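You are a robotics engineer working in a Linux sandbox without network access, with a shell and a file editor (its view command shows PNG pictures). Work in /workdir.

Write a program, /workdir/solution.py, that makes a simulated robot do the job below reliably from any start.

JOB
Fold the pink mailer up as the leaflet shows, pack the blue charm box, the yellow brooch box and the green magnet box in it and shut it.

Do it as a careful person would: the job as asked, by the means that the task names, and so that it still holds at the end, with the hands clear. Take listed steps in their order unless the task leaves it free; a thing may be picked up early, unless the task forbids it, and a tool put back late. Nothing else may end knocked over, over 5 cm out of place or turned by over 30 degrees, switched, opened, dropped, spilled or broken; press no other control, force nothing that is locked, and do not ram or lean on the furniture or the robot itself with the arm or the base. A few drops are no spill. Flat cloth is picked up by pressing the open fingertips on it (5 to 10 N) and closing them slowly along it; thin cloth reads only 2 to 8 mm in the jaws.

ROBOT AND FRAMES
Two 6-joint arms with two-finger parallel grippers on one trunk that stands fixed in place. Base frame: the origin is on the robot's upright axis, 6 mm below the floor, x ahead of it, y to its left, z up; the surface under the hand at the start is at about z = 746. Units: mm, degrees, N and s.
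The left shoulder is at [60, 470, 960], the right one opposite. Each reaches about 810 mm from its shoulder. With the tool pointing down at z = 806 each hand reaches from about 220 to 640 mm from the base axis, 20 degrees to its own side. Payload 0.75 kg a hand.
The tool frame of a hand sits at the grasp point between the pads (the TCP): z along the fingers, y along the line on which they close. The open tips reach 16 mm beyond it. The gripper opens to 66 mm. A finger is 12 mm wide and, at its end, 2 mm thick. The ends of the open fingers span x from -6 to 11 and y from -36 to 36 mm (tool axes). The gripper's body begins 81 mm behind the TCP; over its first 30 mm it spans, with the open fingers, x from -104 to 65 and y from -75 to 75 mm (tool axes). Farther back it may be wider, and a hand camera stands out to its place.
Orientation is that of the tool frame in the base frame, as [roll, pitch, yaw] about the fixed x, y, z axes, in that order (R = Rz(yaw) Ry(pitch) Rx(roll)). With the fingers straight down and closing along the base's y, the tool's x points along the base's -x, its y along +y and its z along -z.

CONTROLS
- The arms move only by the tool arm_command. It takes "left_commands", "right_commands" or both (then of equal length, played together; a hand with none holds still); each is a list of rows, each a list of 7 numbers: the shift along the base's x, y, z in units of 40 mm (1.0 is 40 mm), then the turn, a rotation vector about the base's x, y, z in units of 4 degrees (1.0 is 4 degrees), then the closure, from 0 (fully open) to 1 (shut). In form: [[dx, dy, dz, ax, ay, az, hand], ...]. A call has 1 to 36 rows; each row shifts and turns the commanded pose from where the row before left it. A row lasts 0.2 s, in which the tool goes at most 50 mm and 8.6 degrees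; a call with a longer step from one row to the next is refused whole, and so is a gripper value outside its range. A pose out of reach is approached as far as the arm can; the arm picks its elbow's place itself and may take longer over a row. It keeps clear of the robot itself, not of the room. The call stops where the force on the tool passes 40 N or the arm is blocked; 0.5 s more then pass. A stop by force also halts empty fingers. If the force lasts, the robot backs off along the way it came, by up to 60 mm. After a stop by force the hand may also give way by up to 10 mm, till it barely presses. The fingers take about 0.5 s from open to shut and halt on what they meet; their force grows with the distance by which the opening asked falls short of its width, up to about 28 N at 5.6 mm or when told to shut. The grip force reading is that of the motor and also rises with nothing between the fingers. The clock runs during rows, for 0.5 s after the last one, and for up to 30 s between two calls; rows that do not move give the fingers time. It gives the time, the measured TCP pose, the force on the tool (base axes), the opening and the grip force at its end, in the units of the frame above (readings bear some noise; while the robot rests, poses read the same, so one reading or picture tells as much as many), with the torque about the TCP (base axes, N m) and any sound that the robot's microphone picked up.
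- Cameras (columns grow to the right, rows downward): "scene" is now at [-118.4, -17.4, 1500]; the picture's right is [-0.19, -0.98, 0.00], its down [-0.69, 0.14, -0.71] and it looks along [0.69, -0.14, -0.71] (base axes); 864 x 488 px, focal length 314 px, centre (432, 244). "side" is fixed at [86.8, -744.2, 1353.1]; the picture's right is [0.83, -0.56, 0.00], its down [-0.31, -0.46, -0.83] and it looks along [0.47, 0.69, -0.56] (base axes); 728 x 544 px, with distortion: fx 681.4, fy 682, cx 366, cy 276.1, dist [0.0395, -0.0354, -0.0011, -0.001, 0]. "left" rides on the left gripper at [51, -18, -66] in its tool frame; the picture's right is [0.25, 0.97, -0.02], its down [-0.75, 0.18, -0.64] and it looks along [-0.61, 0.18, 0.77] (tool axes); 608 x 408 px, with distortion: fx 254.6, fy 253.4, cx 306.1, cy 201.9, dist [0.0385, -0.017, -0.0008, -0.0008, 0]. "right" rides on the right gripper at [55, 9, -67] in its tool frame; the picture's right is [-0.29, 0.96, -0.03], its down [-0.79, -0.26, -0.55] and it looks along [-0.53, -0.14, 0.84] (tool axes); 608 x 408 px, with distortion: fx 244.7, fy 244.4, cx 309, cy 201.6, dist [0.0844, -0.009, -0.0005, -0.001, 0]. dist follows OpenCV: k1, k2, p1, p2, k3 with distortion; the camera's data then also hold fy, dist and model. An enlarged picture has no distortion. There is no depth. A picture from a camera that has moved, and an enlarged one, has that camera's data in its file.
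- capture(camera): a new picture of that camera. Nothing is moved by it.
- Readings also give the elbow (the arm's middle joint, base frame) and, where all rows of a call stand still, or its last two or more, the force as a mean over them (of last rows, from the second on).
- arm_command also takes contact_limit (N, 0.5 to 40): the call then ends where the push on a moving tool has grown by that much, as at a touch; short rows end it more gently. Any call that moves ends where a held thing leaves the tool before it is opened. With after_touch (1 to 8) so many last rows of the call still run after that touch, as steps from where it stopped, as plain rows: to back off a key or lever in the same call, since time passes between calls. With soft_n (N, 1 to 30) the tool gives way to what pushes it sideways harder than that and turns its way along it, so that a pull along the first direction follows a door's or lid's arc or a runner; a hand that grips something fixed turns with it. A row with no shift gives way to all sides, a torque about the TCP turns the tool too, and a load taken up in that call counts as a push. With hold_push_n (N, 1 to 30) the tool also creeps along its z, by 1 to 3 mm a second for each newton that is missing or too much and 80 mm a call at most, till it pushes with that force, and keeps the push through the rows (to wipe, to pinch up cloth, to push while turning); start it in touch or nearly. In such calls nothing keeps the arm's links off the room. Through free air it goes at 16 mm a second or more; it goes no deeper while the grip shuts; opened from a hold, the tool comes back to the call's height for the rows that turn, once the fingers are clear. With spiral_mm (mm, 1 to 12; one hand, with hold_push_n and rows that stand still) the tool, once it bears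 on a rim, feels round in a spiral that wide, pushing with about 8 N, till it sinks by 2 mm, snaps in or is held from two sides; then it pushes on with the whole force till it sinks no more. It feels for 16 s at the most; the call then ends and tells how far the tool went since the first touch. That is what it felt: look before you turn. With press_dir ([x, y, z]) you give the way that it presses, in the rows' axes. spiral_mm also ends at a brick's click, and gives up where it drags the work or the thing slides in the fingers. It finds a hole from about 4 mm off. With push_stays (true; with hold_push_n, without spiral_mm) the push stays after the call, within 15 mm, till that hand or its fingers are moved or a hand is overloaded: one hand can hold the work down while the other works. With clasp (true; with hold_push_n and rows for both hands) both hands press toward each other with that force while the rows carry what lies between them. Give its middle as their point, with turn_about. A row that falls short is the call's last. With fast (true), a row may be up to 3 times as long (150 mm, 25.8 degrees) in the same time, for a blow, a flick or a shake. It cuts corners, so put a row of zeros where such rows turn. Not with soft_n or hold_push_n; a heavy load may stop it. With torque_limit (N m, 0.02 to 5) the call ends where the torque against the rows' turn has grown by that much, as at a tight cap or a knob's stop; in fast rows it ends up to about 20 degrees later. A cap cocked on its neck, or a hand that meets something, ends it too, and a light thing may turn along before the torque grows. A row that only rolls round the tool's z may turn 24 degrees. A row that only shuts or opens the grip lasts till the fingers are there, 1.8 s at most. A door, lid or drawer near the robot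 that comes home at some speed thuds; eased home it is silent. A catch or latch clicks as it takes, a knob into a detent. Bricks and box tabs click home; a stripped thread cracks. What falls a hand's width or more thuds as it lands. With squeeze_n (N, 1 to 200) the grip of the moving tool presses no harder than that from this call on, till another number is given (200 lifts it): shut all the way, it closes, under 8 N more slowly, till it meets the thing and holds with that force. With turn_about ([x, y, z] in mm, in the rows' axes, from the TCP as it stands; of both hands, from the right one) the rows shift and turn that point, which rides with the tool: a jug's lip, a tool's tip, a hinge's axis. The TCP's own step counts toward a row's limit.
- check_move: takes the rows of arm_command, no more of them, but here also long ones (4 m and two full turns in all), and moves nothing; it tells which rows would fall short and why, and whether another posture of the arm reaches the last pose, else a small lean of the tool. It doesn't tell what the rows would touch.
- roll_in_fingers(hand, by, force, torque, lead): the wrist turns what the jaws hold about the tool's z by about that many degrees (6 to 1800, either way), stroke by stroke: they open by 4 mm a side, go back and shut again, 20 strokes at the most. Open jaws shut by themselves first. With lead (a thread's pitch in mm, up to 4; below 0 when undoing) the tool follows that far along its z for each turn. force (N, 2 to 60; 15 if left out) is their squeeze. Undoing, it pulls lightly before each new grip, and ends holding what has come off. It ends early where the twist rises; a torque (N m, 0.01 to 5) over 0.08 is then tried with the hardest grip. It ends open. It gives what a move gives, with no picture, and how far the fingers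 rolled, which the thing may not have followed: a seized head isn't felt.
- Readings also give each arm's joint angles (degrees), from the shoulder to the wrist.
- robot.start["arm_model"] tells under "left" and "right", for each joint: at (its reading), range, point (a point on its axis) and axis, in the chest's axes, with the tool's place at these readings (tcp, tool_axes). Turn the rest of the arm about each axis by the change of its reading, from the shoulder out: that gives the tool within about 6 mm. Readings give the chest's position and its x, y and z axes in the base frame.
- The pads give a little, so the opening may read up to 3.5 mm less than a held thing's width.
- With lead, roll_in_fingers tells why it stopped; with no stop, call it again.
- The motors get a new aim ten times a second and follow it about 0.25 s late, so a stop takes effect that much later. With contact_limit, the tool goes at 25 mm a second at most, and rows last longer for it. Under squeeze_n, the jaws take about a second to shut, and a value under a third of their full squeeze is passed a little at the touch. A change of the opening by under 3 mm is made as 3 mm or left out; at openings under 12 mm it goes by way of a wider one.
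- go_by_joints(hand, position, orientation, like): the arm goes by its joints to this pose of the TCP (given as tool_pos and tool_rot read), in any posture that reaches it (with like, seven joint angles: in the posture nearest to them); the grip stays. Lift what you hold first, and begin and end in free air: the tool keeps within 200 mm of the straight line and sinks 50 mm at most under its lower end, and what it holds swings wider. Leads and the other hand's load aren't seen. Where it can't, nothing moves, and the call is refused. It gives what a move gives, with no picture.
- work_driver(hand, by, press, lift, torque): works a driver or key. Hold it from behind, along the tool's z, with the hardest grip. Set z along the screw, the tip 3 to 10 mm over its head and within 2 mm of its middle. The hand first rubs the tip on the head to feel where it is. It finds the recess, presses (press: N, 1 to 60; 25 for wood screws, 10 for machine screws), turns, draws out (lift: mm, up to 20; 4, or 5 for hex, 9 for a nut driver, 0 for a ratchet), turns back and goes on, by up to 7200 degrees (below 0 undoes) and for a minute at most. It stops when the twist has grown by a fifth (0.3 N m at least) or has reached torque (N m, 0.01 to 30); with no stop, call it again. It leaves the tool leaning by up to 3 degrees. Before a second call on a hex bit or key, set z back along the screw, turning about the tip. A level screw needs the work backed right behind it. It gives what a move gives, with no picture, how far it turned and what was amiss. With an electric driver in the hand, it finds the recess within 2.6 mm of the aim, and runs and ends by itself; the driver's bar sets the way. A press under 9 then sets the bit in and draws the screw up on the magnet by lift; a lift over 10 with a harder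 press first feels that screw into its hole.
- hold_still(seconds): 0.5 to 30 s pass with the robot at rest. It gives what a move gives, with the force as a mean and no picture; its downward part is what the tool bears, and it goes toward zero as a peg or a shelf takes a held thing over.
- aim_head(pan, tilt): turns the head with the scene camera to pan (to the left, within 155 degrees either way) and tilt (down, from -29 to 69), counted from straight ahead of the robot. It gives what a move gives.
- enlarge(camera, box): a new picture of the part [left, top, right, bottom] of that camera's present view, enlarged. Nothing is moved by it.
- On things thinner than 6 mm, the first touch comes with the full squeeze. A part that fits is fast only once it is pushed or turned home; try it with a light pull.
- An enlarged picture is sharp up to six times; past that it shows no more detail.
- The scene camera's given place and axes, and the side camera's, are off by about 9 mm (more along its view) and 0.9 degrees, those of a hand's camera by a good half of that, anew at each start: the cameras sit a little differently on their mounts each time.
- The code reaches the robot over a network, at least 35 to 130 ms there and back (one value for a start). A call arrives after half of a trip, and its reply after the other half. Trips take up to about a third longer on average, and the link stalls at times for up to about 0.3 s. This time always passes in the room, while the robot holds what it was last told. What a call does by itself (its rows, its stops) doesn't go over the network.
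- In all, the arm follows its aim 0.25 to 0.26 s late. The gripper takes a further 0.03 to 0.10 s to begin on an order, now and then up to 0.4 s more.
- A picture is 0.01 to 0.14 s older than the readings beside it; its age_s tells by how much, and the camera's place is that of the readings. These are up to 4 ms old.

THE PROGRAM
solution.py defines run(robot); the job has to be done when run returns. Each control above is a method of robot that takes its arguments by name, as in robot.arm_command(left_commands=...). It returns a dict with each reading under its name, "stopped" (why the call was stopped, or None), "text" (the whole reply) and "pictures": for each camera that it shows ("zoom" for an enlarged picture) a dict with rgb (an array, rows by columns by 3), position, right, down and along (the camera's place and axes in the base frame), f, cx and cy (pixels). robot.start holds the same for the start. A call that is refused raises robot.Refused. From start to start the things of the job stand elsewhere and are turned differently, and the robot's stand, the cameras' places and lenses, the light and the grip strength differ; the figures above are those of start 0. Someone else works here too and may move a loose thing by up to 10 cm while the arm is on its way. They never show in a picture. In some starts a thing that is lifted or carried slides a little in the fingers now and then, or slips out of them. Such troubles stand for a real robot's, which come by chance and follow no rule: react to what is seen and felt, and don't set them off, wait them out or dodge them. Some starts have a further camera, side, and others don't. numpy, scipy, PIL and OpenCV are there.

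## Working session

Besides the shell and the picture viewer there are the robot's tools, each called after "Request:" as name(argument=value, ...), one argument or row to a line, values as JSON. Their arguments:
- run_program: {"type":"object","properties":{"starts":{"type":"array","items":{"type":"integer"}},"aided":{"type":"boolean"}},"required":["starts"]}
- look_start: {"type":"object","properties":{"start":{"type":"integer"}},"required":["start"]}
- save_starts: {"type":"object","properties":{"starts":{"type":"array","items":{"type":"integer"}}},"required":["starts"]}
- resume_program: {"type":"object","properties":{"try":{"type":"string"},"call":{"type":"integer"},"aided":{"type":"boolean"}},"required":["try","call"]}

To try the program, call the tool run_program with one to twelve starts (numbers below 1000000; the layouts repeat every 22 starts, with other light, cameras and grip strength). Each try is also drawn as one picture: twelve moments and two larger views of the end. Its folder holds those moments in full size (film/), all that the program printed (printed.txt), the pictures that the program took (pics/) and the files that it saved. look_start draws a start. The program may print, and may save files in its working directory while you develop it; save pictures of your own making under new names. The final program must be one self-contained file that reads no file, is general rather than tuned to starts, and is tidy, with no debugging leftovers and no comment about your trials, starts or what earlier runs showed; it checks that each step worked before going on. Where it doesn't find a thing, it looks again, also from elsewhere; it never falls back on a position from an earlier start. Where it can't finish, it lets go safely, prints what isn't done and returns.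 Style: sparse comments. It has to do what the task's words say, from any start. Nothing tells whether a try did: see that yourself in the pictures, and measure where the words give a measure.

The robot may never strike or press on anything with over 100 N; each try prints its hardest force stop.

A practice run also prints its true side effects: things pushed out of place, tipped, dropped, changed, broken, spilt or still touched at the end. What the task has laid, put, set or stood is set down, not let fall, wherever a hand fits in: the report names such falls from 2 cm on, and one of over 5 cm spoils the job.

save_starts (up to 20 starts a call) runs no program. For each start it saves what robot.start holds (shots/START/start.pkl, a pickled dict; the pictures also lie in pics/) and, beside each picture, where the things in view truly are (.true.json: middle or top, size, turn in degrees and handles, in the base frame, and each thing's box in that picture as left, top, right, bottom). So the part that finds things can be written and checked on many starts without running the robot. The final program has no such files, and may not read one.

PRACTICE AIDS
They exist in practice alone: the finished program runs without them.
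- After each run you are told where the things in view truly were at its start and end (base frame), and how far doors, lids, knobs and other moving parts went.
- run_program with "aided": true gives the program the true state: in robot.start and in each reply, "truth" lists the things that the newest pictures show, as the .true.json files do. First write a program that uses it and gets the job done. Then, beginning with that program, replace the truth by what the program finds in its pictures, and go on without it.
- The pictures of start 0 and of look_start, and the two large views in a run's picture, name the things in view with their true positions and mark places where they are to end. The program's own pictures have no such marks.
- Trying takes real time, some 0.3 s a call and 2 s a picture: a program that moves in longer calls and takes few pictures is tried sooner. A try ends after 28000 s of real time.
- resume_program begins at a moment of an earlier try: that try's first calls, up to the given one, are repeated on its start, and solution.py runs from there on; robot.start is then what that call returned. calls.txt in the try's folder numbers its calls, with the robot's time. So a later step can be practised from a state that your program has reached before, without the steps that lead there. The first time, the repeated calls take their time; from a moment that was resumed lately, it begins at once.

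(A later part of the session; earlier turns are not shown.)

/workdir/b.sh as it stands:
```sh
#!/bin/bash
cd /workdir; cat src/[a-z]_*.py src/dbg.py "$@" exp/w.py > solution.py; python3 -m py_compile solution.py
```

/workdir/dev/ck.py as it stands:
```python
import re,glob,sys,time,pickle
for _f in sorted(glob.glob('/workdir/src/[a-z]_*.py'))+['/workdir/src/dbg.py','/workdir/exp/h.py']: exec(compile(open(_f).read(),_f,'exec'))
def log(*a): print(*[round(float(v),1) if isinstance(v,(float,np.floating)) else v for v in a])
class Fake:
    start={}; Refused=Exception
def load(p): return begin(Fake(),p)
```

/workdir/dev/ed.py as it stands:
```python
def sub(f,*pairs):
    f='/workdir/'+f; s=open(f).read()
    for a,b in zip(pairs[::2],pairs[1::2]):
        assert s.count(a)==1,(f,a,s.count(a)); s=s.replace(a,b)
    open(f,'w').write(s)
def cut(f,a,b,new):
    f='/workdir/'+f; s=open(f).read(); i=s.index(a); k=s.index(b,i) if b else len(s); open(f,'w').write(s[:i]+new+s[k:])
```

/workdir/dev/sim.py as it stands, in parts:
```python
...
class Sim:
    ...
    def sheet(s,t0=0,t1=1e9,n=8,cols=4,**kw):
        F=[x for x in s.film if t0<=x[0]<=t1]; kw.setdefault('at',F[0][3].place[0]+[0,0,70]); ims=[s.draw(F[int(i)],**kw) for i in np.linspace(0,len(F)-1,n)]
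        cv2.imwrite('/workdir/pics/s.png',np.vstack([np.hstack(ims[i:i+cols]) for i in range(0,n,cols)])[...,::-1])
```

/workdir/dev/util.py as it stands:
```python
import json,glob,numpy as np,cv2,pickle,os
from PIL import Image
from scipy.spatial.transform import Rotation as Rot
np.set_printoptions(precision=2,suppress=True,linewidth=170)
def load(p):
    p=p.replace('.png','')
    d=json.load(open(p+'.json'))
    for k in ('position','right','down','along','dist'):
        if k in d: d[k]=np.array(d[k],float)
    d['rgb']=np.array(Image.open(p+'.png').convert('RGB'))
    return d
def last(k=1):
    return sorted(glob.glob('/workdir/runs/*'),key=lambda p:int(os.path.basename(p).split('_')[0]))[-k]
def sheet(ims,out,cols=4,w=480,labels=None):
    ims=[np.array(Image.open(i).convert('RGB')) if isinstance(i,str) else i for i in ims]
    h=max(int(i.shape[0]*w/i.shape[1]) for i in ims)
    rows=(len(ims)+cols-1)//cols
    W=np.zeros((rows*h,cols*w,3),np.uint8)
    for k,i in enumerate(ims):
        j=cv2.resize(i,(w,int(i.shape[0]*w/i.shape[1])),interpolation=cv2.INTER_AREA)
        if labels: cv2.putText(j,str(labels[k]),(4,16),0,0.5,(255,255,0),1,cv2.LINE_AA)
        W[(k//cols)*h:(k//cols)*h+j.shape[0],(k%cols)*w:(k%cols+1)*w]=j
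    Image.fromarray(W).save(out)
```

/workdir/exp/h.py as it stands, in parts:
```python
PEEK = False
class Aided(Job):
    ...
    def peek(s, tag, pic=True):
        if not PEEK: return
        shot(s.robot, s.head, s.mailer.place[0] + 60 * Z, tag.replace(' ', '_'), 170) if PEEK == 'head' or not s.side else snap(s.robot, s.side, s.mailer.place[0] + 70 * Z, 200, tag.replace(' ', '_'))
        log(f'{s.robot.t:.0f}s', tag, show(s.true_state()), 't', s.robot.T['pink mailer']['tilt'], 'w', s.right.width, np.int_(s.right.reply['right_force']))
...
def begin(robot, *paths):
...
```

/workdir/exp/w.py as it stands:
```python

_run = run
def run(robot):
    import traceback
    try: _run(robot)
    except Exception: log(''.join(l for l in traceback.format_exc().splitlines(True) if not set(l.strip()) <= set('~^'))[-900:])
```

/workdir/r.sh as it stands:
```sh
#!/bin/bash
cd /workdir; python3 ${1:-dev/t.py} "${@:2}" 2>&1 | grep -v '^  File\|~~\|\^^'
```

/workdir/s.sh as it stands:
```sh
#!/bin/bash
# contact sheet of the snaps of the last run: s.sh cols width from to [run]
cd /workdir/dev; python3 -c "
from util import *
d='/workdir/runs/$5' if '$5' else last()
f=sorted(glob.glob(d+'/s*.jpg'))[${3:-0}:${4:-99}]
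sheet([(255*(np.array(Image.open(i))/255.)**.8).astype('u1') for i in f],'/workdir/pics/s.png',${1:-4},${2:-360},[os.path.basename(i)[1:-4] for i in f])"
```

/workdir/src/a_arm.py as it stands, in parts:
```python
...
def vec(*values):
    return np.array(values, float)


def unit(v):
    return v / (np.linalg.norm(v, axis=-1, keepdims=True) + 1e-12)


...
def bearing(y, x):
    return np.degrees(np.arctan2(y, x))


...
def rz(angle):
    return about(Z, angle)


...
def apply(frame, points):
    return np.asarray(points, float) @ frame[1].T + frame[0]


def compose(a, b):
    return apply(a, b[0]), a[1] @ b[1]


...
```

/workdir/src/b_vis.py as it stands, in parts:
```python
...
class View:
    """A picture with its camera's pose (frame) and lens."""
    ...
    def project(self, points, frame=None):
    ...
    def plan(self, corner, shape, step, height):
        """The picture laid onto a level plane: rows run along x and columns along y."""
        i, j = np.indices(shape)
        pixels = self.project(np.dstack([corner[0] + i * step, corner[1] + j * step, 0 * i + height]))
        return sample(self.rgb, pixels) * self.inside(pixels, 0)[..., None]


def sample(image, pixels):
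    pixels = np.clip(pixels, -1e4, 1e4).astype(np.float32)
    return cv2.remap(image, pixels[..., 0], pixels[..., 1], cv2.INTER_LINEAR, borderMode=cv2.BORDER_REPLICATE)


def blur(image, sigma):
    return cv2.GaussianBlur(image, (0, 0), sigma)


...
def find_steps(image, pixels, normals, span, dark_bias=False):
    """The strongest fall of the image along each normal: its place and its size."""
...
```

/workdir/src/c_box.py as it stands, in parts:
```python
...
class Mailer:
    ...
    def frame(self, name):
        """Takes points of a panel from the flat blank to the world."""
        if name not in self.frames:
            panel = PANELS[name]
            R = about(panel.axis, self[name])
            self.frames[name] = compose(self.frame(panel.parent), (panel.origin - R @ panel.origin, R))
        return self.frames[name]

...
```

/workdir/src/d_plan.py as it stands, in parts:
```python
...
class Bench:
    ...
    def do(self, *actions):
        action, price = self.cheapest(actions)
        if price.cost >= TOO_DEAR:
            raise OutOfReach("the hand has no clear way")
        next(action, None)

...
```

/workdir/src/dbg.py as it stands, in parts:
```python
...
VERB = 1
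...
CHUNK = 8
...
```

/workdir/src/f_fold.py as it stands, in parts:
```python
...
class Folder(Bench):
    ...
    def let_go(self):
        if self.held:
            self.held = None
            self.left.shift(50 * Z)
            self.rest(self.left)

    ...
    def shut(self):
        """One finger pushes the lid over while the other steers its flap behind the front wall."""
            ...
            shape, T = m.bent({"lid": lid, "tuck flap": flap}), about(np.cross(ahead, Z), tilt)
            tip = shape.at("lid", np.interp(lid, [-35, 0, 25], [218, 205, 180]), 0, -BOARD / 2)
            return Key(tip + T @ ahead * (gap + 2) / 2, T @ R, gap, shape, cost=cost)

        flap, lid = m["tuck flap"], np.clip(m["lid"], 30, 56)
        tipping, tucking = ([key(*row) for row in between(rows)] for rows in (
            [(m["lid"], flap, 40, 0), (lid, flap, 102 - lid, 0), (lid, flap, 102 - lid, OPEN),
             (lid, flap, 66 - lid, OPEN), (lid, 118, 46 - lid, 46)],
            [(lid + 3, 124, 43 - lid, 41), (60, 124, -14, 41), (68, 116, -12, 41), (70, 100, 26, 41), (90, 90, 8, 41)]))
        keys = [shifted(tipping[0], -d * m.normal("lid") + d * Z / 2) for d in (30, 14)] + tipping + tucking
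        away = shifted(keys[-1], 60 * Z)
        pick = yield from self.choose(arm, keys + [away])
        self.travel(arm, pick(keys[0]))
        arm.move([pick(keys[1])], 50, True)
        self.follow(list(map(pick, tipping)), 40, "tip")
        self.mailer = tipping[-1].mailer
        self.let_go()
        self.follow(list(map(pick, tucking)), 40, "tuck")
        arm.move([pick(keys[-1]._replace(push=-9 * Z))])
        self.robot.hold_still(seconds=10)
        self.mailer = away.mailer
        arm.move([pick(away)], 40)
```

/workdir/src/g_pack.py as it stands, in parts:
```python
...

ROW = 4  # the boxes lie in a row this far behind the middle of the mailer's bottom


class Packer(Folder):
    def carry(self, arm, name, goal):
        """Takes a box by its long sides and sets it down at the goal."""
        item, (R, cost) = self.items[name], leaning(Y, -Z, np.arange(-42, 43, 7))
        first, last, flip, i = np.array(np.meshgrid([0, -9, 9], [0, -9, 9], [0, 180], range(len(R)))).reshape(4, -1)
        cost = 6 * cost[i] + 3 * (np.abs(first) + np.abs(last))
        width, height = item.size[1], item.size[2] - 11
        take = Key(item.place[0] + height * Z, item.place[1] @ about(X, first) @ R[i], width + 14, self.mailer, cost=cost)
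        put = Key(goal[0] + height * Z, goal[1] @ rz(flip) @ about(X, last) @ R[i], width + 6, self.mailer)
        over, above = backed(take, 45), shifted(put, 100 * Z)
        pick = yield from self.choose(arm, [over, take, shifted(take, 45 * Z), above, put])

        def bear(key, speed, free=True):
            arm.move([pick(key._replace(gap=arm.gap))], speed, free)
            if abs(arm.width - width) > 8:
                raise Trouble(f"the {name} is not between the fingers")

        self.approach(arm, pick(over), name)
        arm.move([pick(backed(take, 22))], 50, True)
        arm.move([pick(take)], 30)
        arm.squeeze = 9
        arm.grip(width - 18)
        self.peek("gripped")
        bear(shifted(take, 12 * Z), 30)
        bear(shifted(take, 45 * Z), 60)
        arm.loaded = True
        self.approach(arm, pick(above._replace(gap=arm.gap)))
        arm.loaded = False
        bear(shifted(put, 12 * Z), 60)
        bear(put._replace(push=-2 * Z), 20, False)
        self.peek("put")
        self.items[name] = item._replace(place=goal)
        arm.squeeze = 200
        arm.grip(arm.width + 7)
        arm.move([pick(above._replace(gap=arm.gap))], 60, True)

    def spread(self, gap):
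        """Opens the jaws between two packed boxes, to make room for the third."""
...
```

```bash
cd /workdir; grep -o ' c409 [0-9]*s/[0-9]*' runs/071_start22/log.txt; grep ' c358 ' runs/071_start22/log.txt; cat > exp/e1.py <<'E'
def run(robot):
    global CHUNK, VERB, PEEK; VERB = 1; CHUNK = 3; PEEK = True
    j = begin(robot, '071_start22/c358')
    j.do(j.shut()); j.peek('end')
E
./b.sh exp/h.py exp/e1.py
```

```text
 c409 1195s/2257
  c358 1013s/1904 (399,-200) y179 lid=-52 tuck=62 Lw=92 Rw=89 ERR [-2.3  0.7]
```

Request:
resume_program(
  try="071_start22",
  call=358,
  aided=true,
)

```text
start 22: the program ran to its end; ended at 1077 s after 32 calls; force stops 0; side effects: none; picture: runs/072_start22/film.png
truly, at the start (base frame, mm): pink mailer middle [407.0, -212.0, 747.0], turned -87.0 degrees; blue charm box middle [514.0, 93.0, 759.0], turned -51.0 degrees; pink mailer inside top [411.0, -212.0, 749.0], turned -87.0 degrees; yellow brooch box middle [340.0, 71.0, 759.0], turned -22.0 degrees; green magnet box middle [420.0, 90.0, 759.0], turned 131.0 degrees; white order tray middle [423.0, 79.0, 752.0], turned -85.0 degrees; pink mailer left inner wall middle [397.0, -18.0, 747.0], turned to 0.0 degrees (shut 90.0, open 0.0); pink mailer left wall top middle [398.0, -52.0, 747.0], turned to 0.0 degrees (shut 90.0, open 0.0); pink mailer left outer wall middle [400.0, -87.0, 747.0], turned to -0.0 degrees (shut 90.0, open 0.0); pink mailer front wall middle [320.0, -217.0, 747.0], turned to 0.0 degrees (shut 90.0, open 0.0); pink mailer left front ear middle [314.0, -102.0, 747.0], turned to -0.0 degrees (shut 90.0, open 0.0); apple doll arm middle [542.0, 261.0, 767.0], turned -87.0 degrees; pink mailer left back ear middle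 [487.0, -92.0, 747.0], turned to 0.0 degrees (shut 90.0, open 0.0); pink mailer right front ear middle [327.0, -332.0, 747.0], turned to -0.0 degrees (shut 90.0, open 0.0); pink mailer back wall middle [495.0, -207.0, 747.0], turned to -0.0 degrees (shut 90.0, open 0.0); pink mailer right outer wall middle [414.0, -337.0, 747.0], turned to -0.0 degrees (shut 90.0, open 0.0)
truly, at the end (base frame, mm): pink mailer middle [385.0, -191.0, 747.0], turned 88.0 degrees; blue charm box middle [514.0, 93.0, 759.0], turned -51.0 degrees; pink mailer inside top [381.0, -190.0, 749.0], turned 88.0 degrees; yellow brooch box middle [340.0, 71.0, 759.0], turned -22.0 degrees; green magnet box middle [420.0, 90.0, 759.0], turned 131.0 degrees; pink mailer tuck flap middle [445.0, -193.0, 869.0], turned to 49.9 degrees (shut 90.0, open 0.0); pink mailer lid middle [374.0, -190.0, 843.0], turned to 52.1 degrees (shut 90.0, open 0.0); pink mailer right lid wing middle [391.0, -108.0, 825.0], turned to 88.2 degrees (shut 90.0, open 0.0); pink mailer left lid wing middle [384.0, -273.0, 825.0], turned to 90.1 degrees (shut 90.0, open 0.0); pink mailer front wall middle [441.0, -193.0, 779.0], turned to 90.9 degrees (shut 90.0, open 0.0); pink mailer right wall top middle [389.0, -100.0, 811.0], turned to 80.4 degrees (shut 90.0, open 0.0); pink mailer left wall top middle [381.0, -281.0, 811.0], turned to 79.8 degrees (shut 90.0, open 0.0); pink mailer right inner wall middle [388.0, -104.0, 780.0], turned to 98.8 degrees (shut 90.0, open 0.0); pink mailer right front ear middle [419.0, -102.0, 777.0], turned to 89.5 degrees (shut 90.0, open 0.0); pink mailer back wall middle [329.0, -188.0, 779.0], turned to 91.2 degrees (shut 90.0, open 0.0); pink mailer left inner wall middle [381.0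, -277.0, 781.0], turned to 99.5 degrees (shut 90.0, open 0.0)
truly, parts that move: pink mailer left inner wall turns from 90 (shut) to 0 (open) degrees: 0 at the start, 0 to 100.7 on the way, 99.5 at the end; pink mailer left wall top turns from 90 (shut) to 0 (open) degrees: 0 at the start, -0.4 to 98.6 on the way, 79.8 at the end; pink mailer left outer wall turns from 90 (shut) to 0 (open) degrees: -0 at the start, -8 to 90.4 on the way, 89.6 at the end; pink mailer front wall turns from 90 (shut) to 0 (open) degrees: 0 at the start, 0 to 147 on the way, 90.9 at the end; pink mailer left front ear turns from 90 (shut) to 0 (open) degrees: -0 at the start, -24.9 to 150.6 on the way, 89.5 at the end; pink mailer left back ear turns from 90 (shut) to 0 (open) degrees: 0 at the start, -65.2 to 153.5 on the way, 89.5 at the end; pink mailer right front ear turns from 90 (shut) to 0 (open) degrees: -0 at the start, -24.9 to 151.3 on the way, 89.5 at the end; pink mailer back wall turns from 90 (shut) to 0 (open) degrees: -0 at the start, -0.3 to 91.9 on the way, 91.2 at the end
```

```bash
cd /workdir; cat runs/072_start22/log.txt | cut -c1-110 | tail -16; ls runs/072_start22/s*.jpg | wc -l; ./s.sh 4 330 -8 99
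```

```text
   plan r 44@-152 60@-158 73@-160 48@-154 25@-128 20@-84:28 32@-141:49[33/37 q3=122] 21@-112
1024s tip (402,-201) y177 lid=-29 tuck=61 Lw=90 Rw=88 t 0 w 0.0 [-1 -7  2]
1026s tip (402,-201) y177 lid=5 tuck=61 Lw=90 Rw=88 t 0 w 0.0 [-3 -5  4]
1029s tip (403,-201) y178 lid=26 tuck=61 Lw=90 Rw=88 t 0 w 10.2 [-3 -1 -7]
1031s tip (404,-202) y178 lid=25 tuck=61 Lw=90 Rw=88 t 0 w 42.4 [-2 -2 -7]
1033s tip (405,-203) y179 lid=24 tuck=61 Lw=90 Rw=88 t 0 w 65.8 [-2 -1 -6]
1038s tip (405,-203) y179 lid=30 tuck=65 Lw=90 Rw=88 t 0 w 65.9 [-6 -5  2]
1041s tip (405,-203) y179 lid=34 tuck=89 Lw=90 Rw=88 t 0 w 55.8 [-4 -5  2]
1043s tip (405,-203) y179 lid=37 tuck=107 Lw=90 Rw=88 t 0 w 47.8 [-3 -4  3]
   travel short 10.08
1053s tuck (377,-201) y177 lid=61 tuck=77 Lw=90 Rw=88 t 0 w 43.2 [-8 -5  1]
1055s tuck (378,-201) y177 lid=72 tuck=62 Lw=90 Rw=89 t 0 w 43.0 [10  5  0]
1058s tuck (380,-201) y177 lid=74 tuck=62 Lw=90 Rw=89 t 0 w 42.9 [ 8  5 -1]
1061s tuck (380,-201) y177 lid=86 tuck=51 Lw=90 Rw=89 t 0 w 43.2 [-10  -7   8]
1076s end (388,-204) y178 lid=52 tuck=50 Lw=90 Rw=88 t 0 w 43.0 [-1  0 -5]
13
```

View /workdir/pics/s.png

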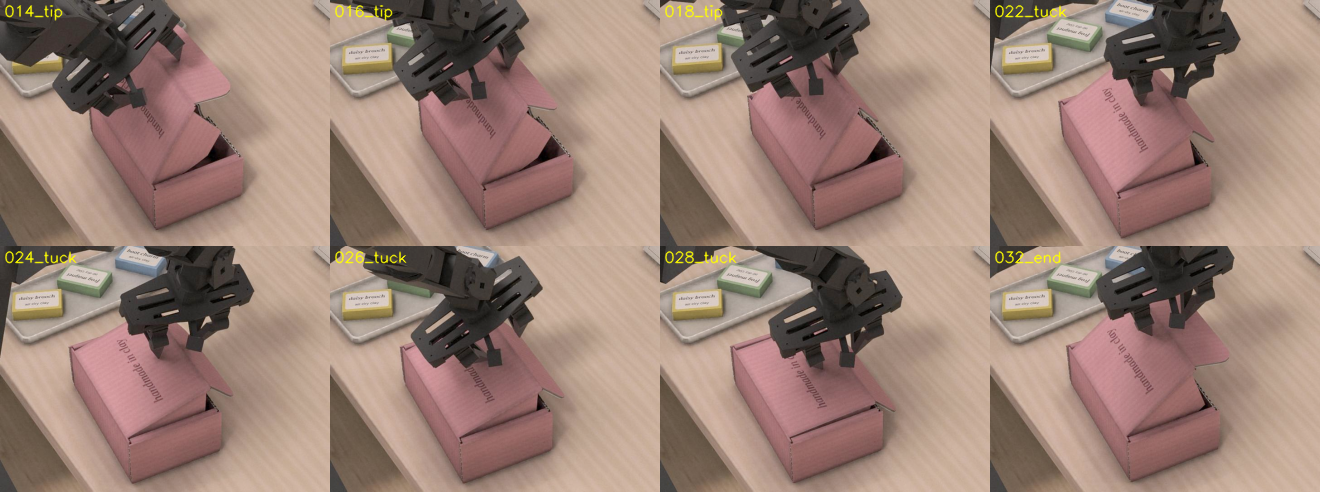

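```bash
cd /workdir && cat > dev/t2.py <<'E'
exec(open('/workdir/dev/ed.py').read())
sub('src/f_fold.py','''        self.mailer = tipping[-1].mailer
        self.let_go()
''','')
E
python3 dev/t2.py; sed -i 's/CHUNK = 3/CHUNK = 2/; s/j.peek(.end.)/j.let_go(); j.observe({"lid": 91, "tuck flap": 88}); j.peek("end")/' exp/e1.py; ./b.sh exp/h.py exp/e1.py
```

```text
(no output)
```

Request:
resume_program(
  try="071_start22",
  call=358,
  aided=true,
)

```text
start 22: the program ran to its end; ended at 1088 s after 47 calls; force stops 0; side effects: none; picture: runs/073_start22/film.png
truly, at the start (base frame, mm): pink mailer middle [407.0, -212.0, 747.0], turned -87.0 degrees; blue charm box middle [514.0, 93.0, 759.0], turned -51.0 degrees; pink mailer inside top [411.0, -212.0, 749.0], turned -87.0 degrees; yellow brooch box middle [340.0, 71.0, 759.0], turned -22.0 degrees; green magnet box middle [420.0, 90.0, 759.0], turned 131.0 degrees; white order tray middle [423.0, 79.0, 752.0], turned -85.0 degrees; pink mailer left inner wall middle [397.0, -18.0, 747.0], turned to 0.0 degrees (shut 90.0, open 0.0); pink mailer left wall top middle [398.0, -52.0, 747.0], turned to 0.0 degrees (shut 90.0, open 0.0); pink mailer left outer wall middle [400.0, -87.0, 747.0], turned to -0.0 degrees (shut 90.0, open 0.0); pink mailer front wall middle [320.0, -217.0, 747.0], turned to 0.0 degrees (shut 90.0, open 0.0); pink mailer left front ear middle [314.0, -102.0, 747.0], turned to -0.0 degrees (shut 90.0, open 0.0); apple doll arm middle [542.0, 261.0, 767.0], turned -87.0 degrees; pink mailer left back ear middle [487.0, -92.0, 747.0], turned to 0.0 degrees (shut 90.0, open 0.0); pink mailer right front ear middle [327.0, -332.0, 747.0], turned to -0.0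 degrees (shut 90.0, open 0.0); pink mailer back wall middle [495.0, -207.0, 747.0], turned to -0.0 degrees (shut 90.0, open 0.0); pink mailer right outer wall middle [414.0, -337.0, 747.0], turned to -0.0 degrees (shut 90.0, open 0.0)
truly, at the end (base frame, mm): pink mailer middle [400.0, -189.0, 747.0], turned 88.0 degrees; blue charm box middle [514.0, 93.0, 759.0], turned -51.0 degrees; pink mailer inside top [396.0, -189.0, 749.0], turned 88.0 degrees; yellow brooch box middle [340.0, 71.0, 759.0], turned -22.0 degrees; green magnet box middle [420.0, 90.0, 759.0], turned 131.0 degrees; pink mailer left wall top middle [397.0, -280.0, 811.0], turned to 79.8 degrees (shut 90.0, open 0.0); pink mailer left lid wing middle [396.0, -271.0, 785.0], turned to 90.1 degrees (shut 90.0, open 0.0); pink mailer left outer wall middle [397.0, -283.0, 779.0], turned to 89.6 degrees (shut 90.0, open 0.0); pink mailer left front ear middle [429.0, -281.0, 778.0], turned to 89.5 degrees (shut 90.0, open 0.0); pink mailer left inner wall middle [397.0, -276.0, 781.0], turned to 99.5 degrees (shut 90.0, open 0.0); pink mailer lid middle [400.0, -189.0, 808.0], turned to 91.5 degrees (shut 90.0, open 0.0); pink mailer front wall middle [457.0, -191.0, 779.0], turned to 89.6 degrees (shut 90.0, open 0.0); pink mailer tuck flap middle [454.0, -191.0, 778.0], turned to 88.1 degrees (shut 90.0, open 0.0); pink mailer back wall middle [344.0, -188.0, 779.0], turned to 90.9 degrees (shut 90.0, open 0.0); round doll plinth middle [585.0, 451.0, 804.0], turned -87.0 degrees; pink doll bodice middle [549.0, 336.0, 771.0], turned -87.0 degrees
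truly, parts that move: pink mailer left inner wall turns from 90 (shut) to 0 (open) degrees: 0 at the start, 0 to 99.5 on the way, 99.5 at the end; pink mailer left wall top turns from 90 (shut) to 0 (open) degrees: 0 at the start, 0 to 79.8 on the way, 79.8 at the end; pink mailer left outer wall turns from 90 (shut) to 0 (open) degrees: -0 at the start, -0 to 89.6 on the way, 89.6 at the end; pink mailer front wall turns from 90 (shut) to 0 (open) degrees: 0 at the start, 0 to 90.4 on the way, 89.6 at the end; pink mailer left front ear turns from 90 (shut) to 0 (open) degrees: -0 at the start, -0 to 89.5 on the way, 89.5 at the end; pink mailer left back ear turns from 90 (shut) to 0 (open) degrees: 0 at the start, 0 to 0 on the way, 0 at the end; pink mailer right front ear turns from 90 (shut) to 0 (open) degrees: -0 at the start, -0 to 89.5 on the way, 89.5 at the end; pink mailer back wall turns from 90 (shut) to 0 (open) degrees: -0 at the start, -0 to 91.2 on the way, 90.9 at the end
```

```bash
cd /workdir; cat runs/073_start22/log.txt | cut -c1-130 | tail -11; cat > dev/t.py <<'E'
exec(open('/workdir/dev/ck.py').read())
sys.path.insert(0,'/workdir/dev'); from util import sheet
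f=sorted(glob.glob('/workdir/runs/0[67]*/b*.pkl')); seen={}
for p in f: seen[p.split('_start')[1].split('/')[0]]=p
print(len(seen),list(seen))
sheet([pickle.load(open(p,'rb'))['rgb'] for p in list(seen.values())[:4]],'/workdir/pics/s.png',2,600,list(seen))
E
./r.sh
```

```text
1046s tip (405,-203) y179 lid=35 tuck=97 Lw=90 Rw=88 t 0 w 52.6 [-3 -4  2]
1048s tip (405,-203) y179 lid=37 tuck=106 Lw=90 Rw=88 t 0 w 48.6 [-1 -4  4]
1050s tuck (404,-203) y178 lid=49 tuck=116 Lw=90 Rw=88 t 0 w 44.8 [-3 -3  4]
1052s tuck (404,-203) y178 lid=60 tuck=121 Lw=90 Rw=88 t 0 w 43.2 [-6 -5  3]
1054s tuck (404,-202) y178 lid=62 tuck=118 Lw=90 Rw=88 t 0 w 45.0 [8 3 2]
1056s tuck (404,-202) y178 lid=60 tuck=106 Lw=90 Rw=88 t 0 w 49.0 [4 0 8]
1060s tuck (403,-202) y178 lid=78 tuck=99 Lw=90 Rw=89 t 0 w 43.0 [-6 -4  2]
1061s tuck (403,-202) y178 lid=88 tuck=92 Lw=90 Rw=89 t 0 w 43.0 [-7 -4  3]
   travel short 10.44
  c404 1087s/172 (402,-202) y180 lid=91 tuck=74 Lw=92 Rw=76 [tuck is 88]
1087s end (403,-202) y178 lid=92 tuck=88 Lw=90 Rw=76 t 0 w 65.9 [-2  0 -6]
7 ['22', '26', '32', '35', '23', '25', '29']
```

View /workdir/pics/s.png

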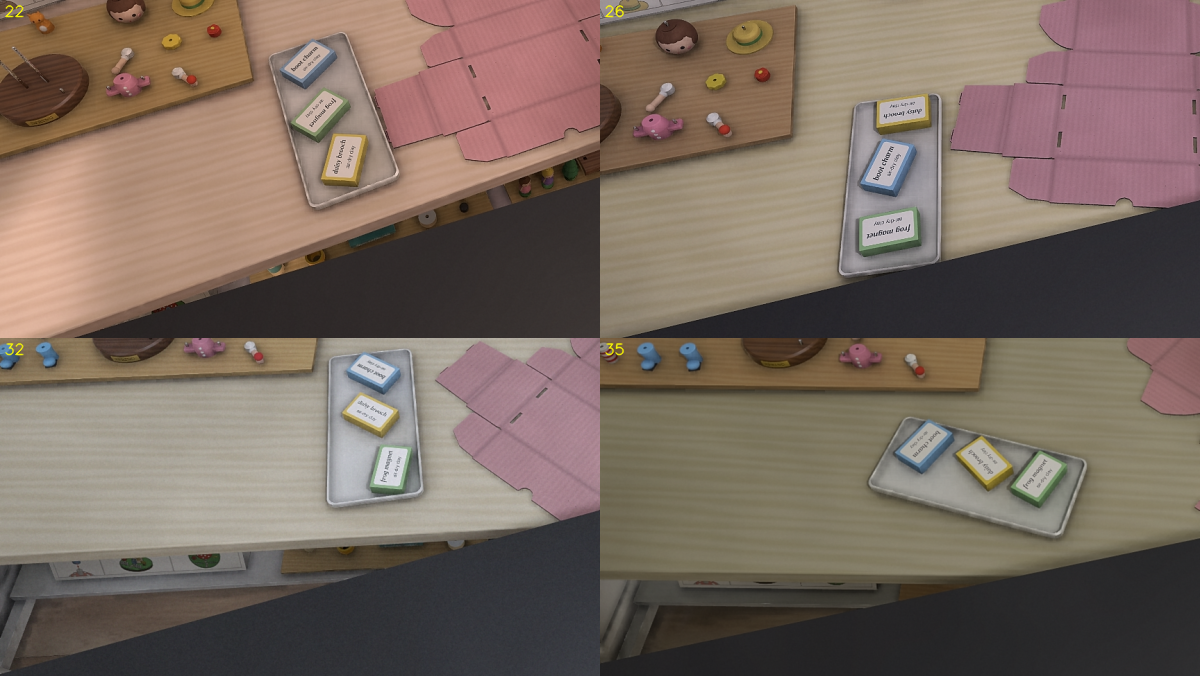

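```bash
cd /workdir; cat > dev/t2.py <<'E'
exec(open('/workdir/dev/ed.py').read())
sub('src/f_fold.py','(68, 116, -12, 41), (70, 100, 26, 41), (90, 90, 8, 41)','(72, 118, -12, 43), (74, 110, -6, 52), (77, 100, 16, 54), (90, 90, 8, 52)')
E
python3 dev/t2.py; python3 -c "
import pickle,glob
d=pickle.load(open(glob.glob('/workdir/runs/071_start22/b*.pkl')[0],'rb'))
for k,v in d['T'].items():
    if 'box' in k or 'tray' in k or 'inside' in k: print(v)
print(d['rgb'].shape,d['focal'],d['M0'])"; ls shots/0 shots/0/pics
```

```text
{'name': 'blue charm box', 'centre': [514.0, 93.0, 759.0], 'size': [68.0, 44.0, 17.0], 'yaw': -51.0, 'tilt': 0, 'foot_top_z': [750.0, 767.0], 'n': 8}
{'name': 'pink mailer inside', 'top': [411.0, -212.0, 749.0], 'size': [142.0, 86.0], 'yaw': -87.0, 'n': 8}
{'name': 'yellow brooch box', 'centre': [340.0, 71.0, 759.0], 'size': [68.0, 44.0, 17.0], 'yaw': -22.0, 'tilt': 0, 'foot_top_z': [750.0, 767.0], 'n': 8}
{'name': 'green magnet box', 'centre': [420.0, 90.0, 759.0], 'size': [68.0, 44.0, 17.0], 'yaw': 131.0, 'tilt': 0, 'foot_top_z': [750.0, 767.0], 'n': 8}
{'name': 'white order tray', 'centre': [423.0, 79.0, 752.0], 'size': [116.0, 266.0, 13.0], 'yaw': -85.0, 'tilt': 0, 'foot_top_z': [746.0, 759.0], 'n': 0}
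(488, 864, 3) [933.5 933.5] [-2.79491719 12.74465921  0.        ]
shots/0:
pics
start.pkl

shots/0/pics:
000_left.json
000_left.png
000_left.true.json
000_right.json
000_right.png
000_right.true.json
000_scene.json
000_scene.png
000_scene.true.json
000_side.json
000_side.png
000_side.true.json
```

```bash
cd /workdir && cat > dev/t2.py <<'E'
exec(open('/workdir/dev/ed.py').read())
cut('src/g_pack.py','ROW = 4','class Packer','''ROW = 4  # the boxes lie in a row this far behind the middle of the mailer's bottom
HUES = {"blue charm box": 205, "yellow brooch box": 50, "green magnet box": 110}
LABEL = vec(58, 36, 0)
Item = namedtuple("Item", "place size")


def chroma(rgb):
    return np.log(rgb + 12) @ np.float32([[1, 0], [-0.5, 0.866], [-0.5, -0.866]])


def label_rim(offset):
    """Points along the four sides of a box's label, this far outside it, and the sides' normals."""
    normals = np.array([X, -X, Y, -Y])[:, None]
    along = np.cross(normals, Z) * np.linspace(-0.42, 0.42, 12)[:, None]
    return (normals / 2 + along) * LABEL + normals * offset, normals + 0 * along


def spot_labels(view, height):
    """Rough frames of the white labels with a coloured border that are in view, the clearest first."""
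    step, corner, reach = 1.5, vec(130, -550), 27
    colour = chroma(view.plan(corner, (360, 680), step, height))
    best, yaws = np.zeros((2, 360, 680))
    for yaw in range(0, 180, 6):
        kernels = np.zeros((4, 2 * reach + 1, 2 * reach + 1), np.float32)
        for offset in (-3, 2.5):
            i, j, _ = np.int32(np.round(label_rim(offset)[0] @ rz(yaw).T / step + reach)).T
            kernels[np.arange(4), i, j] = np.sign(offset) / len(i)
        sides = np.array([cv2.filter2D(colour, -1, blur(kernel, 0.7)) for kernel in kernels])
        score = np.einsum("sijc,ijc->sij", sides, unit(sides.sum(0))).min(0)
        yaws[score > best], best = yaw, np.maximum(best, score)
    peaks = np.argwhere((best == cv2.dilate(best, np.ones((25, 25)))) & (best > 0.07))
    return [(vec(*corner + step * cell, height), rz(yaws[tuple(cell)]))
            for cell in sorted(peaks, key=lambda cell: -best[tuple(cell)])[:8]]


def match_label(view, frame):
    """Refines a label's frame. Also gives its scale, its border's colour and the share of its rim that fits."""
    colour, (points, normals) = chroma(blur(view.rgb, 0.6)), (a.reshape(-1, 3) for a in label_rim(0))

    def pixels(x, offset=0):
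        return view.project(apply(frame, (points * (1 + x[3]) + offset * normals) @ rz(x[2]).T + x[:3] * [1, 1, 0]))

    x = np.zeros(4)
    for span in (5, 3, 2):
        border = np.median(sample(colour, pixels(x, 2.5)[None]) - sample(colour, pixels(x, -3)[None]), axis=(0, 1))
        inward = pixels(x, -1) - pixels(x)
        scale = np.linalg.norm(inward, axis=1).mean()
        found, size = find_steps(colour @ np.float32(unit(border)), pixels(x), unit(inward), np.ceil(span * scale) + 1)
        fit = least_squares(lambda x: ((pixels(x) - found) * unit(inward)).sum(1) / scale, x, loss="cauchy", f_scale=0.5)
        x = fit.x
    fitting = np.mean((np.abs(fit.fun) < 0.8) & (size > 0.1 * np.linalg.norm(border)))
    return compose(frame, (x[:3] * [1, 1, 0], rz(x[2]))), 1 + x[3], border, fitting


''')
E
python3 dev/t2.py; cat > dev/t.py <<'E'
exec(open('/workdir/dev/ck.py').read())
sys.path.insert(0,'/workdir/dev'); from util import sheet
f=sorted(glob.glob('/workdir/runs/0[67]*/b*.pkl')); seen={}
for p in f: seen[p.split('_start')[1].split('/')[0]]=p
def mk(d):
    v=View.__new__(View); v.rgb=np.float32(d['rgb']); v.frame,v.focal,v.centre=d['frame'],d['focal'],d['centre']; v.dist=np.zeros(5); v.size=vec(*v.rgb.shape[1::-1]); return v
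ims=[]
for k,p in seen.items():
    d=pickle.load(open(p,'rb')); v=mk(d); t=time.time(); out=''
    for fr in spot_labels(v,22):
        fr,sc,b,fit=match_label(v,fr)
        n=min(HUES,key=lambda n:np.linalg.norm((d['T'][n]['centre']-d['M0']-fr[0])[:2])); T=d['T'][n]; e=(T['centre']-d['M0']-fr[0])[:2]
        out+=f" | h{bearing(b[1],b[0])%360:.0f} c{np.linalg.norm(b):.2f} f{fit:.2f}"+(f" {np.array(T['size'])/sc}" if np.abs(e).max()<20 else f' s{sc:.2f} X')
    print(k,f'{time.time()-t:.1f}s',out)
    level=np.log(v.rgb+20); e=np.abs(blur(level,.9)-blur(level,2.2)).mean(2); o=v.rgb.copy(); mark=np.uint8(e>max(0.016,2.5*np.median(e)))
    _, labels, stats, _ = cv2.connectedComponentsWithStats(mark); mark&=stats[labels,4]>40; o[mark>0]=[255,0,0]; ims.append(np.uint8(o))
sheet(ims[:6],'/workdir/pics/s.png',3,400,list(seen))
E
./r.sh
```

```text
22 2.6s  | h55 c0.56 f0.79 [66.66 43.13 16.67] | h208 c0.29 f0.79 [66.76 43.2  16.69] | h111 c0.20 f0.79 [66.68 43.15 16.67] | h95 c0.21 f0.44 s0.90 X | h232 c0.19 f0.48 s0.95 X | h228 c0.01 f0.27 s0.96 X | h206 c0.02 f0.38 s0.89 X | h237 c0.08 f0.35 s1.11 X
26 2.6s  | h54 c0.60 f0.79 [65.93 42.95 17.98] | h204 c0.34 f0.79 [66.3  43.19 18.08] | h111 c0.23 f0.73 [65.71 42.81 17.92] | h98 c0.22 f0.42 s0.93 X | h236 c0.06 f0.40 s1.03 X | h229 c0.09 f0.38 s1.08 X
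32 2.6s  | h52 c0.48 f0.85 [66.35 43.23 17.09] | h204 c0.26 f0.77 [66.63 43.41 17.16] | h108 c0.19 f0.81 [66.65 43.42 17.17] | h88 c0.18 f0.38 s0.98 X | h216 c0.02 f0.56 s0.94 X | h80 c0.02 f0.44 s1.03 X | h223 c0.03 f0.33 s0.96 X | h29 c0.03 f0.31 s0.91 X
35 2.6s  | h54 c0.70 f0.83 [65.87 42.87 17.77] | h38 c0.02 f0.35 s1.09 X | h206 c0.36 f0.81 [66.1  43.02 17.84] | h221 c0.13 f0.46 s1.00 X | h203 c0.01 f0.42 s0.93 X | h110 c0.24 f0.83 [66.13 43.04 17.84] | h21 c0.12 f0.40 s0.81 X | h90 c0.23 f0.42 s0.91 X
23 2.6s  | h54 c0.70 f0.83 [66.17 42.76 17.31] | h206 c0.38 f0.81 [66.14 42.73 17.3 ] | h256 c0.09 f0.48 s1.09 X | h114 c0.24 f0.75 [65.9  42.58 17.24] | h219 c0.04 f0.54 s0.89 X | h91 c0.27 f0.40 s0.96 X | h219 c0.01 f0.46 [61.84 39.96 16.17] | h23 c0.02 f0.40 s0.91 X
25 2.6s  | h53 c0.67 f0.79 [65.19 42.24 16.53] | h205 c0.33 f0.79 [65.61 42.51 16.63] | h90 c0.22 f0.33 s1.00 X | h242 c0.11 f0.29 s1.03 X | h229 c0.01 f0.27 s0.97 X | h224 c0.01 f0.33 s1.06 X | h108 c0.23 f0.79 [65.5  42.44 16.61] | h22 c0.06 f0.46 s1.02 X
29 2.6s  | h53 c0.54 f0.79 [65.83 42.25 18.67] | h206 c0.30 f0.79 [66.04 42.39 18.73] | h86 c0.19 f0.50 s1.04 X | h239 c0.05 f0.33 s0.98 X | h111 c0.20 f0.73 [65.35 41.94 18.53] | h218 c0.02 f0.46 s0.97 X | h145 c0.01 f0.42 s1.03 X | h221 c0.03 f0.46 s0.94 X
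```

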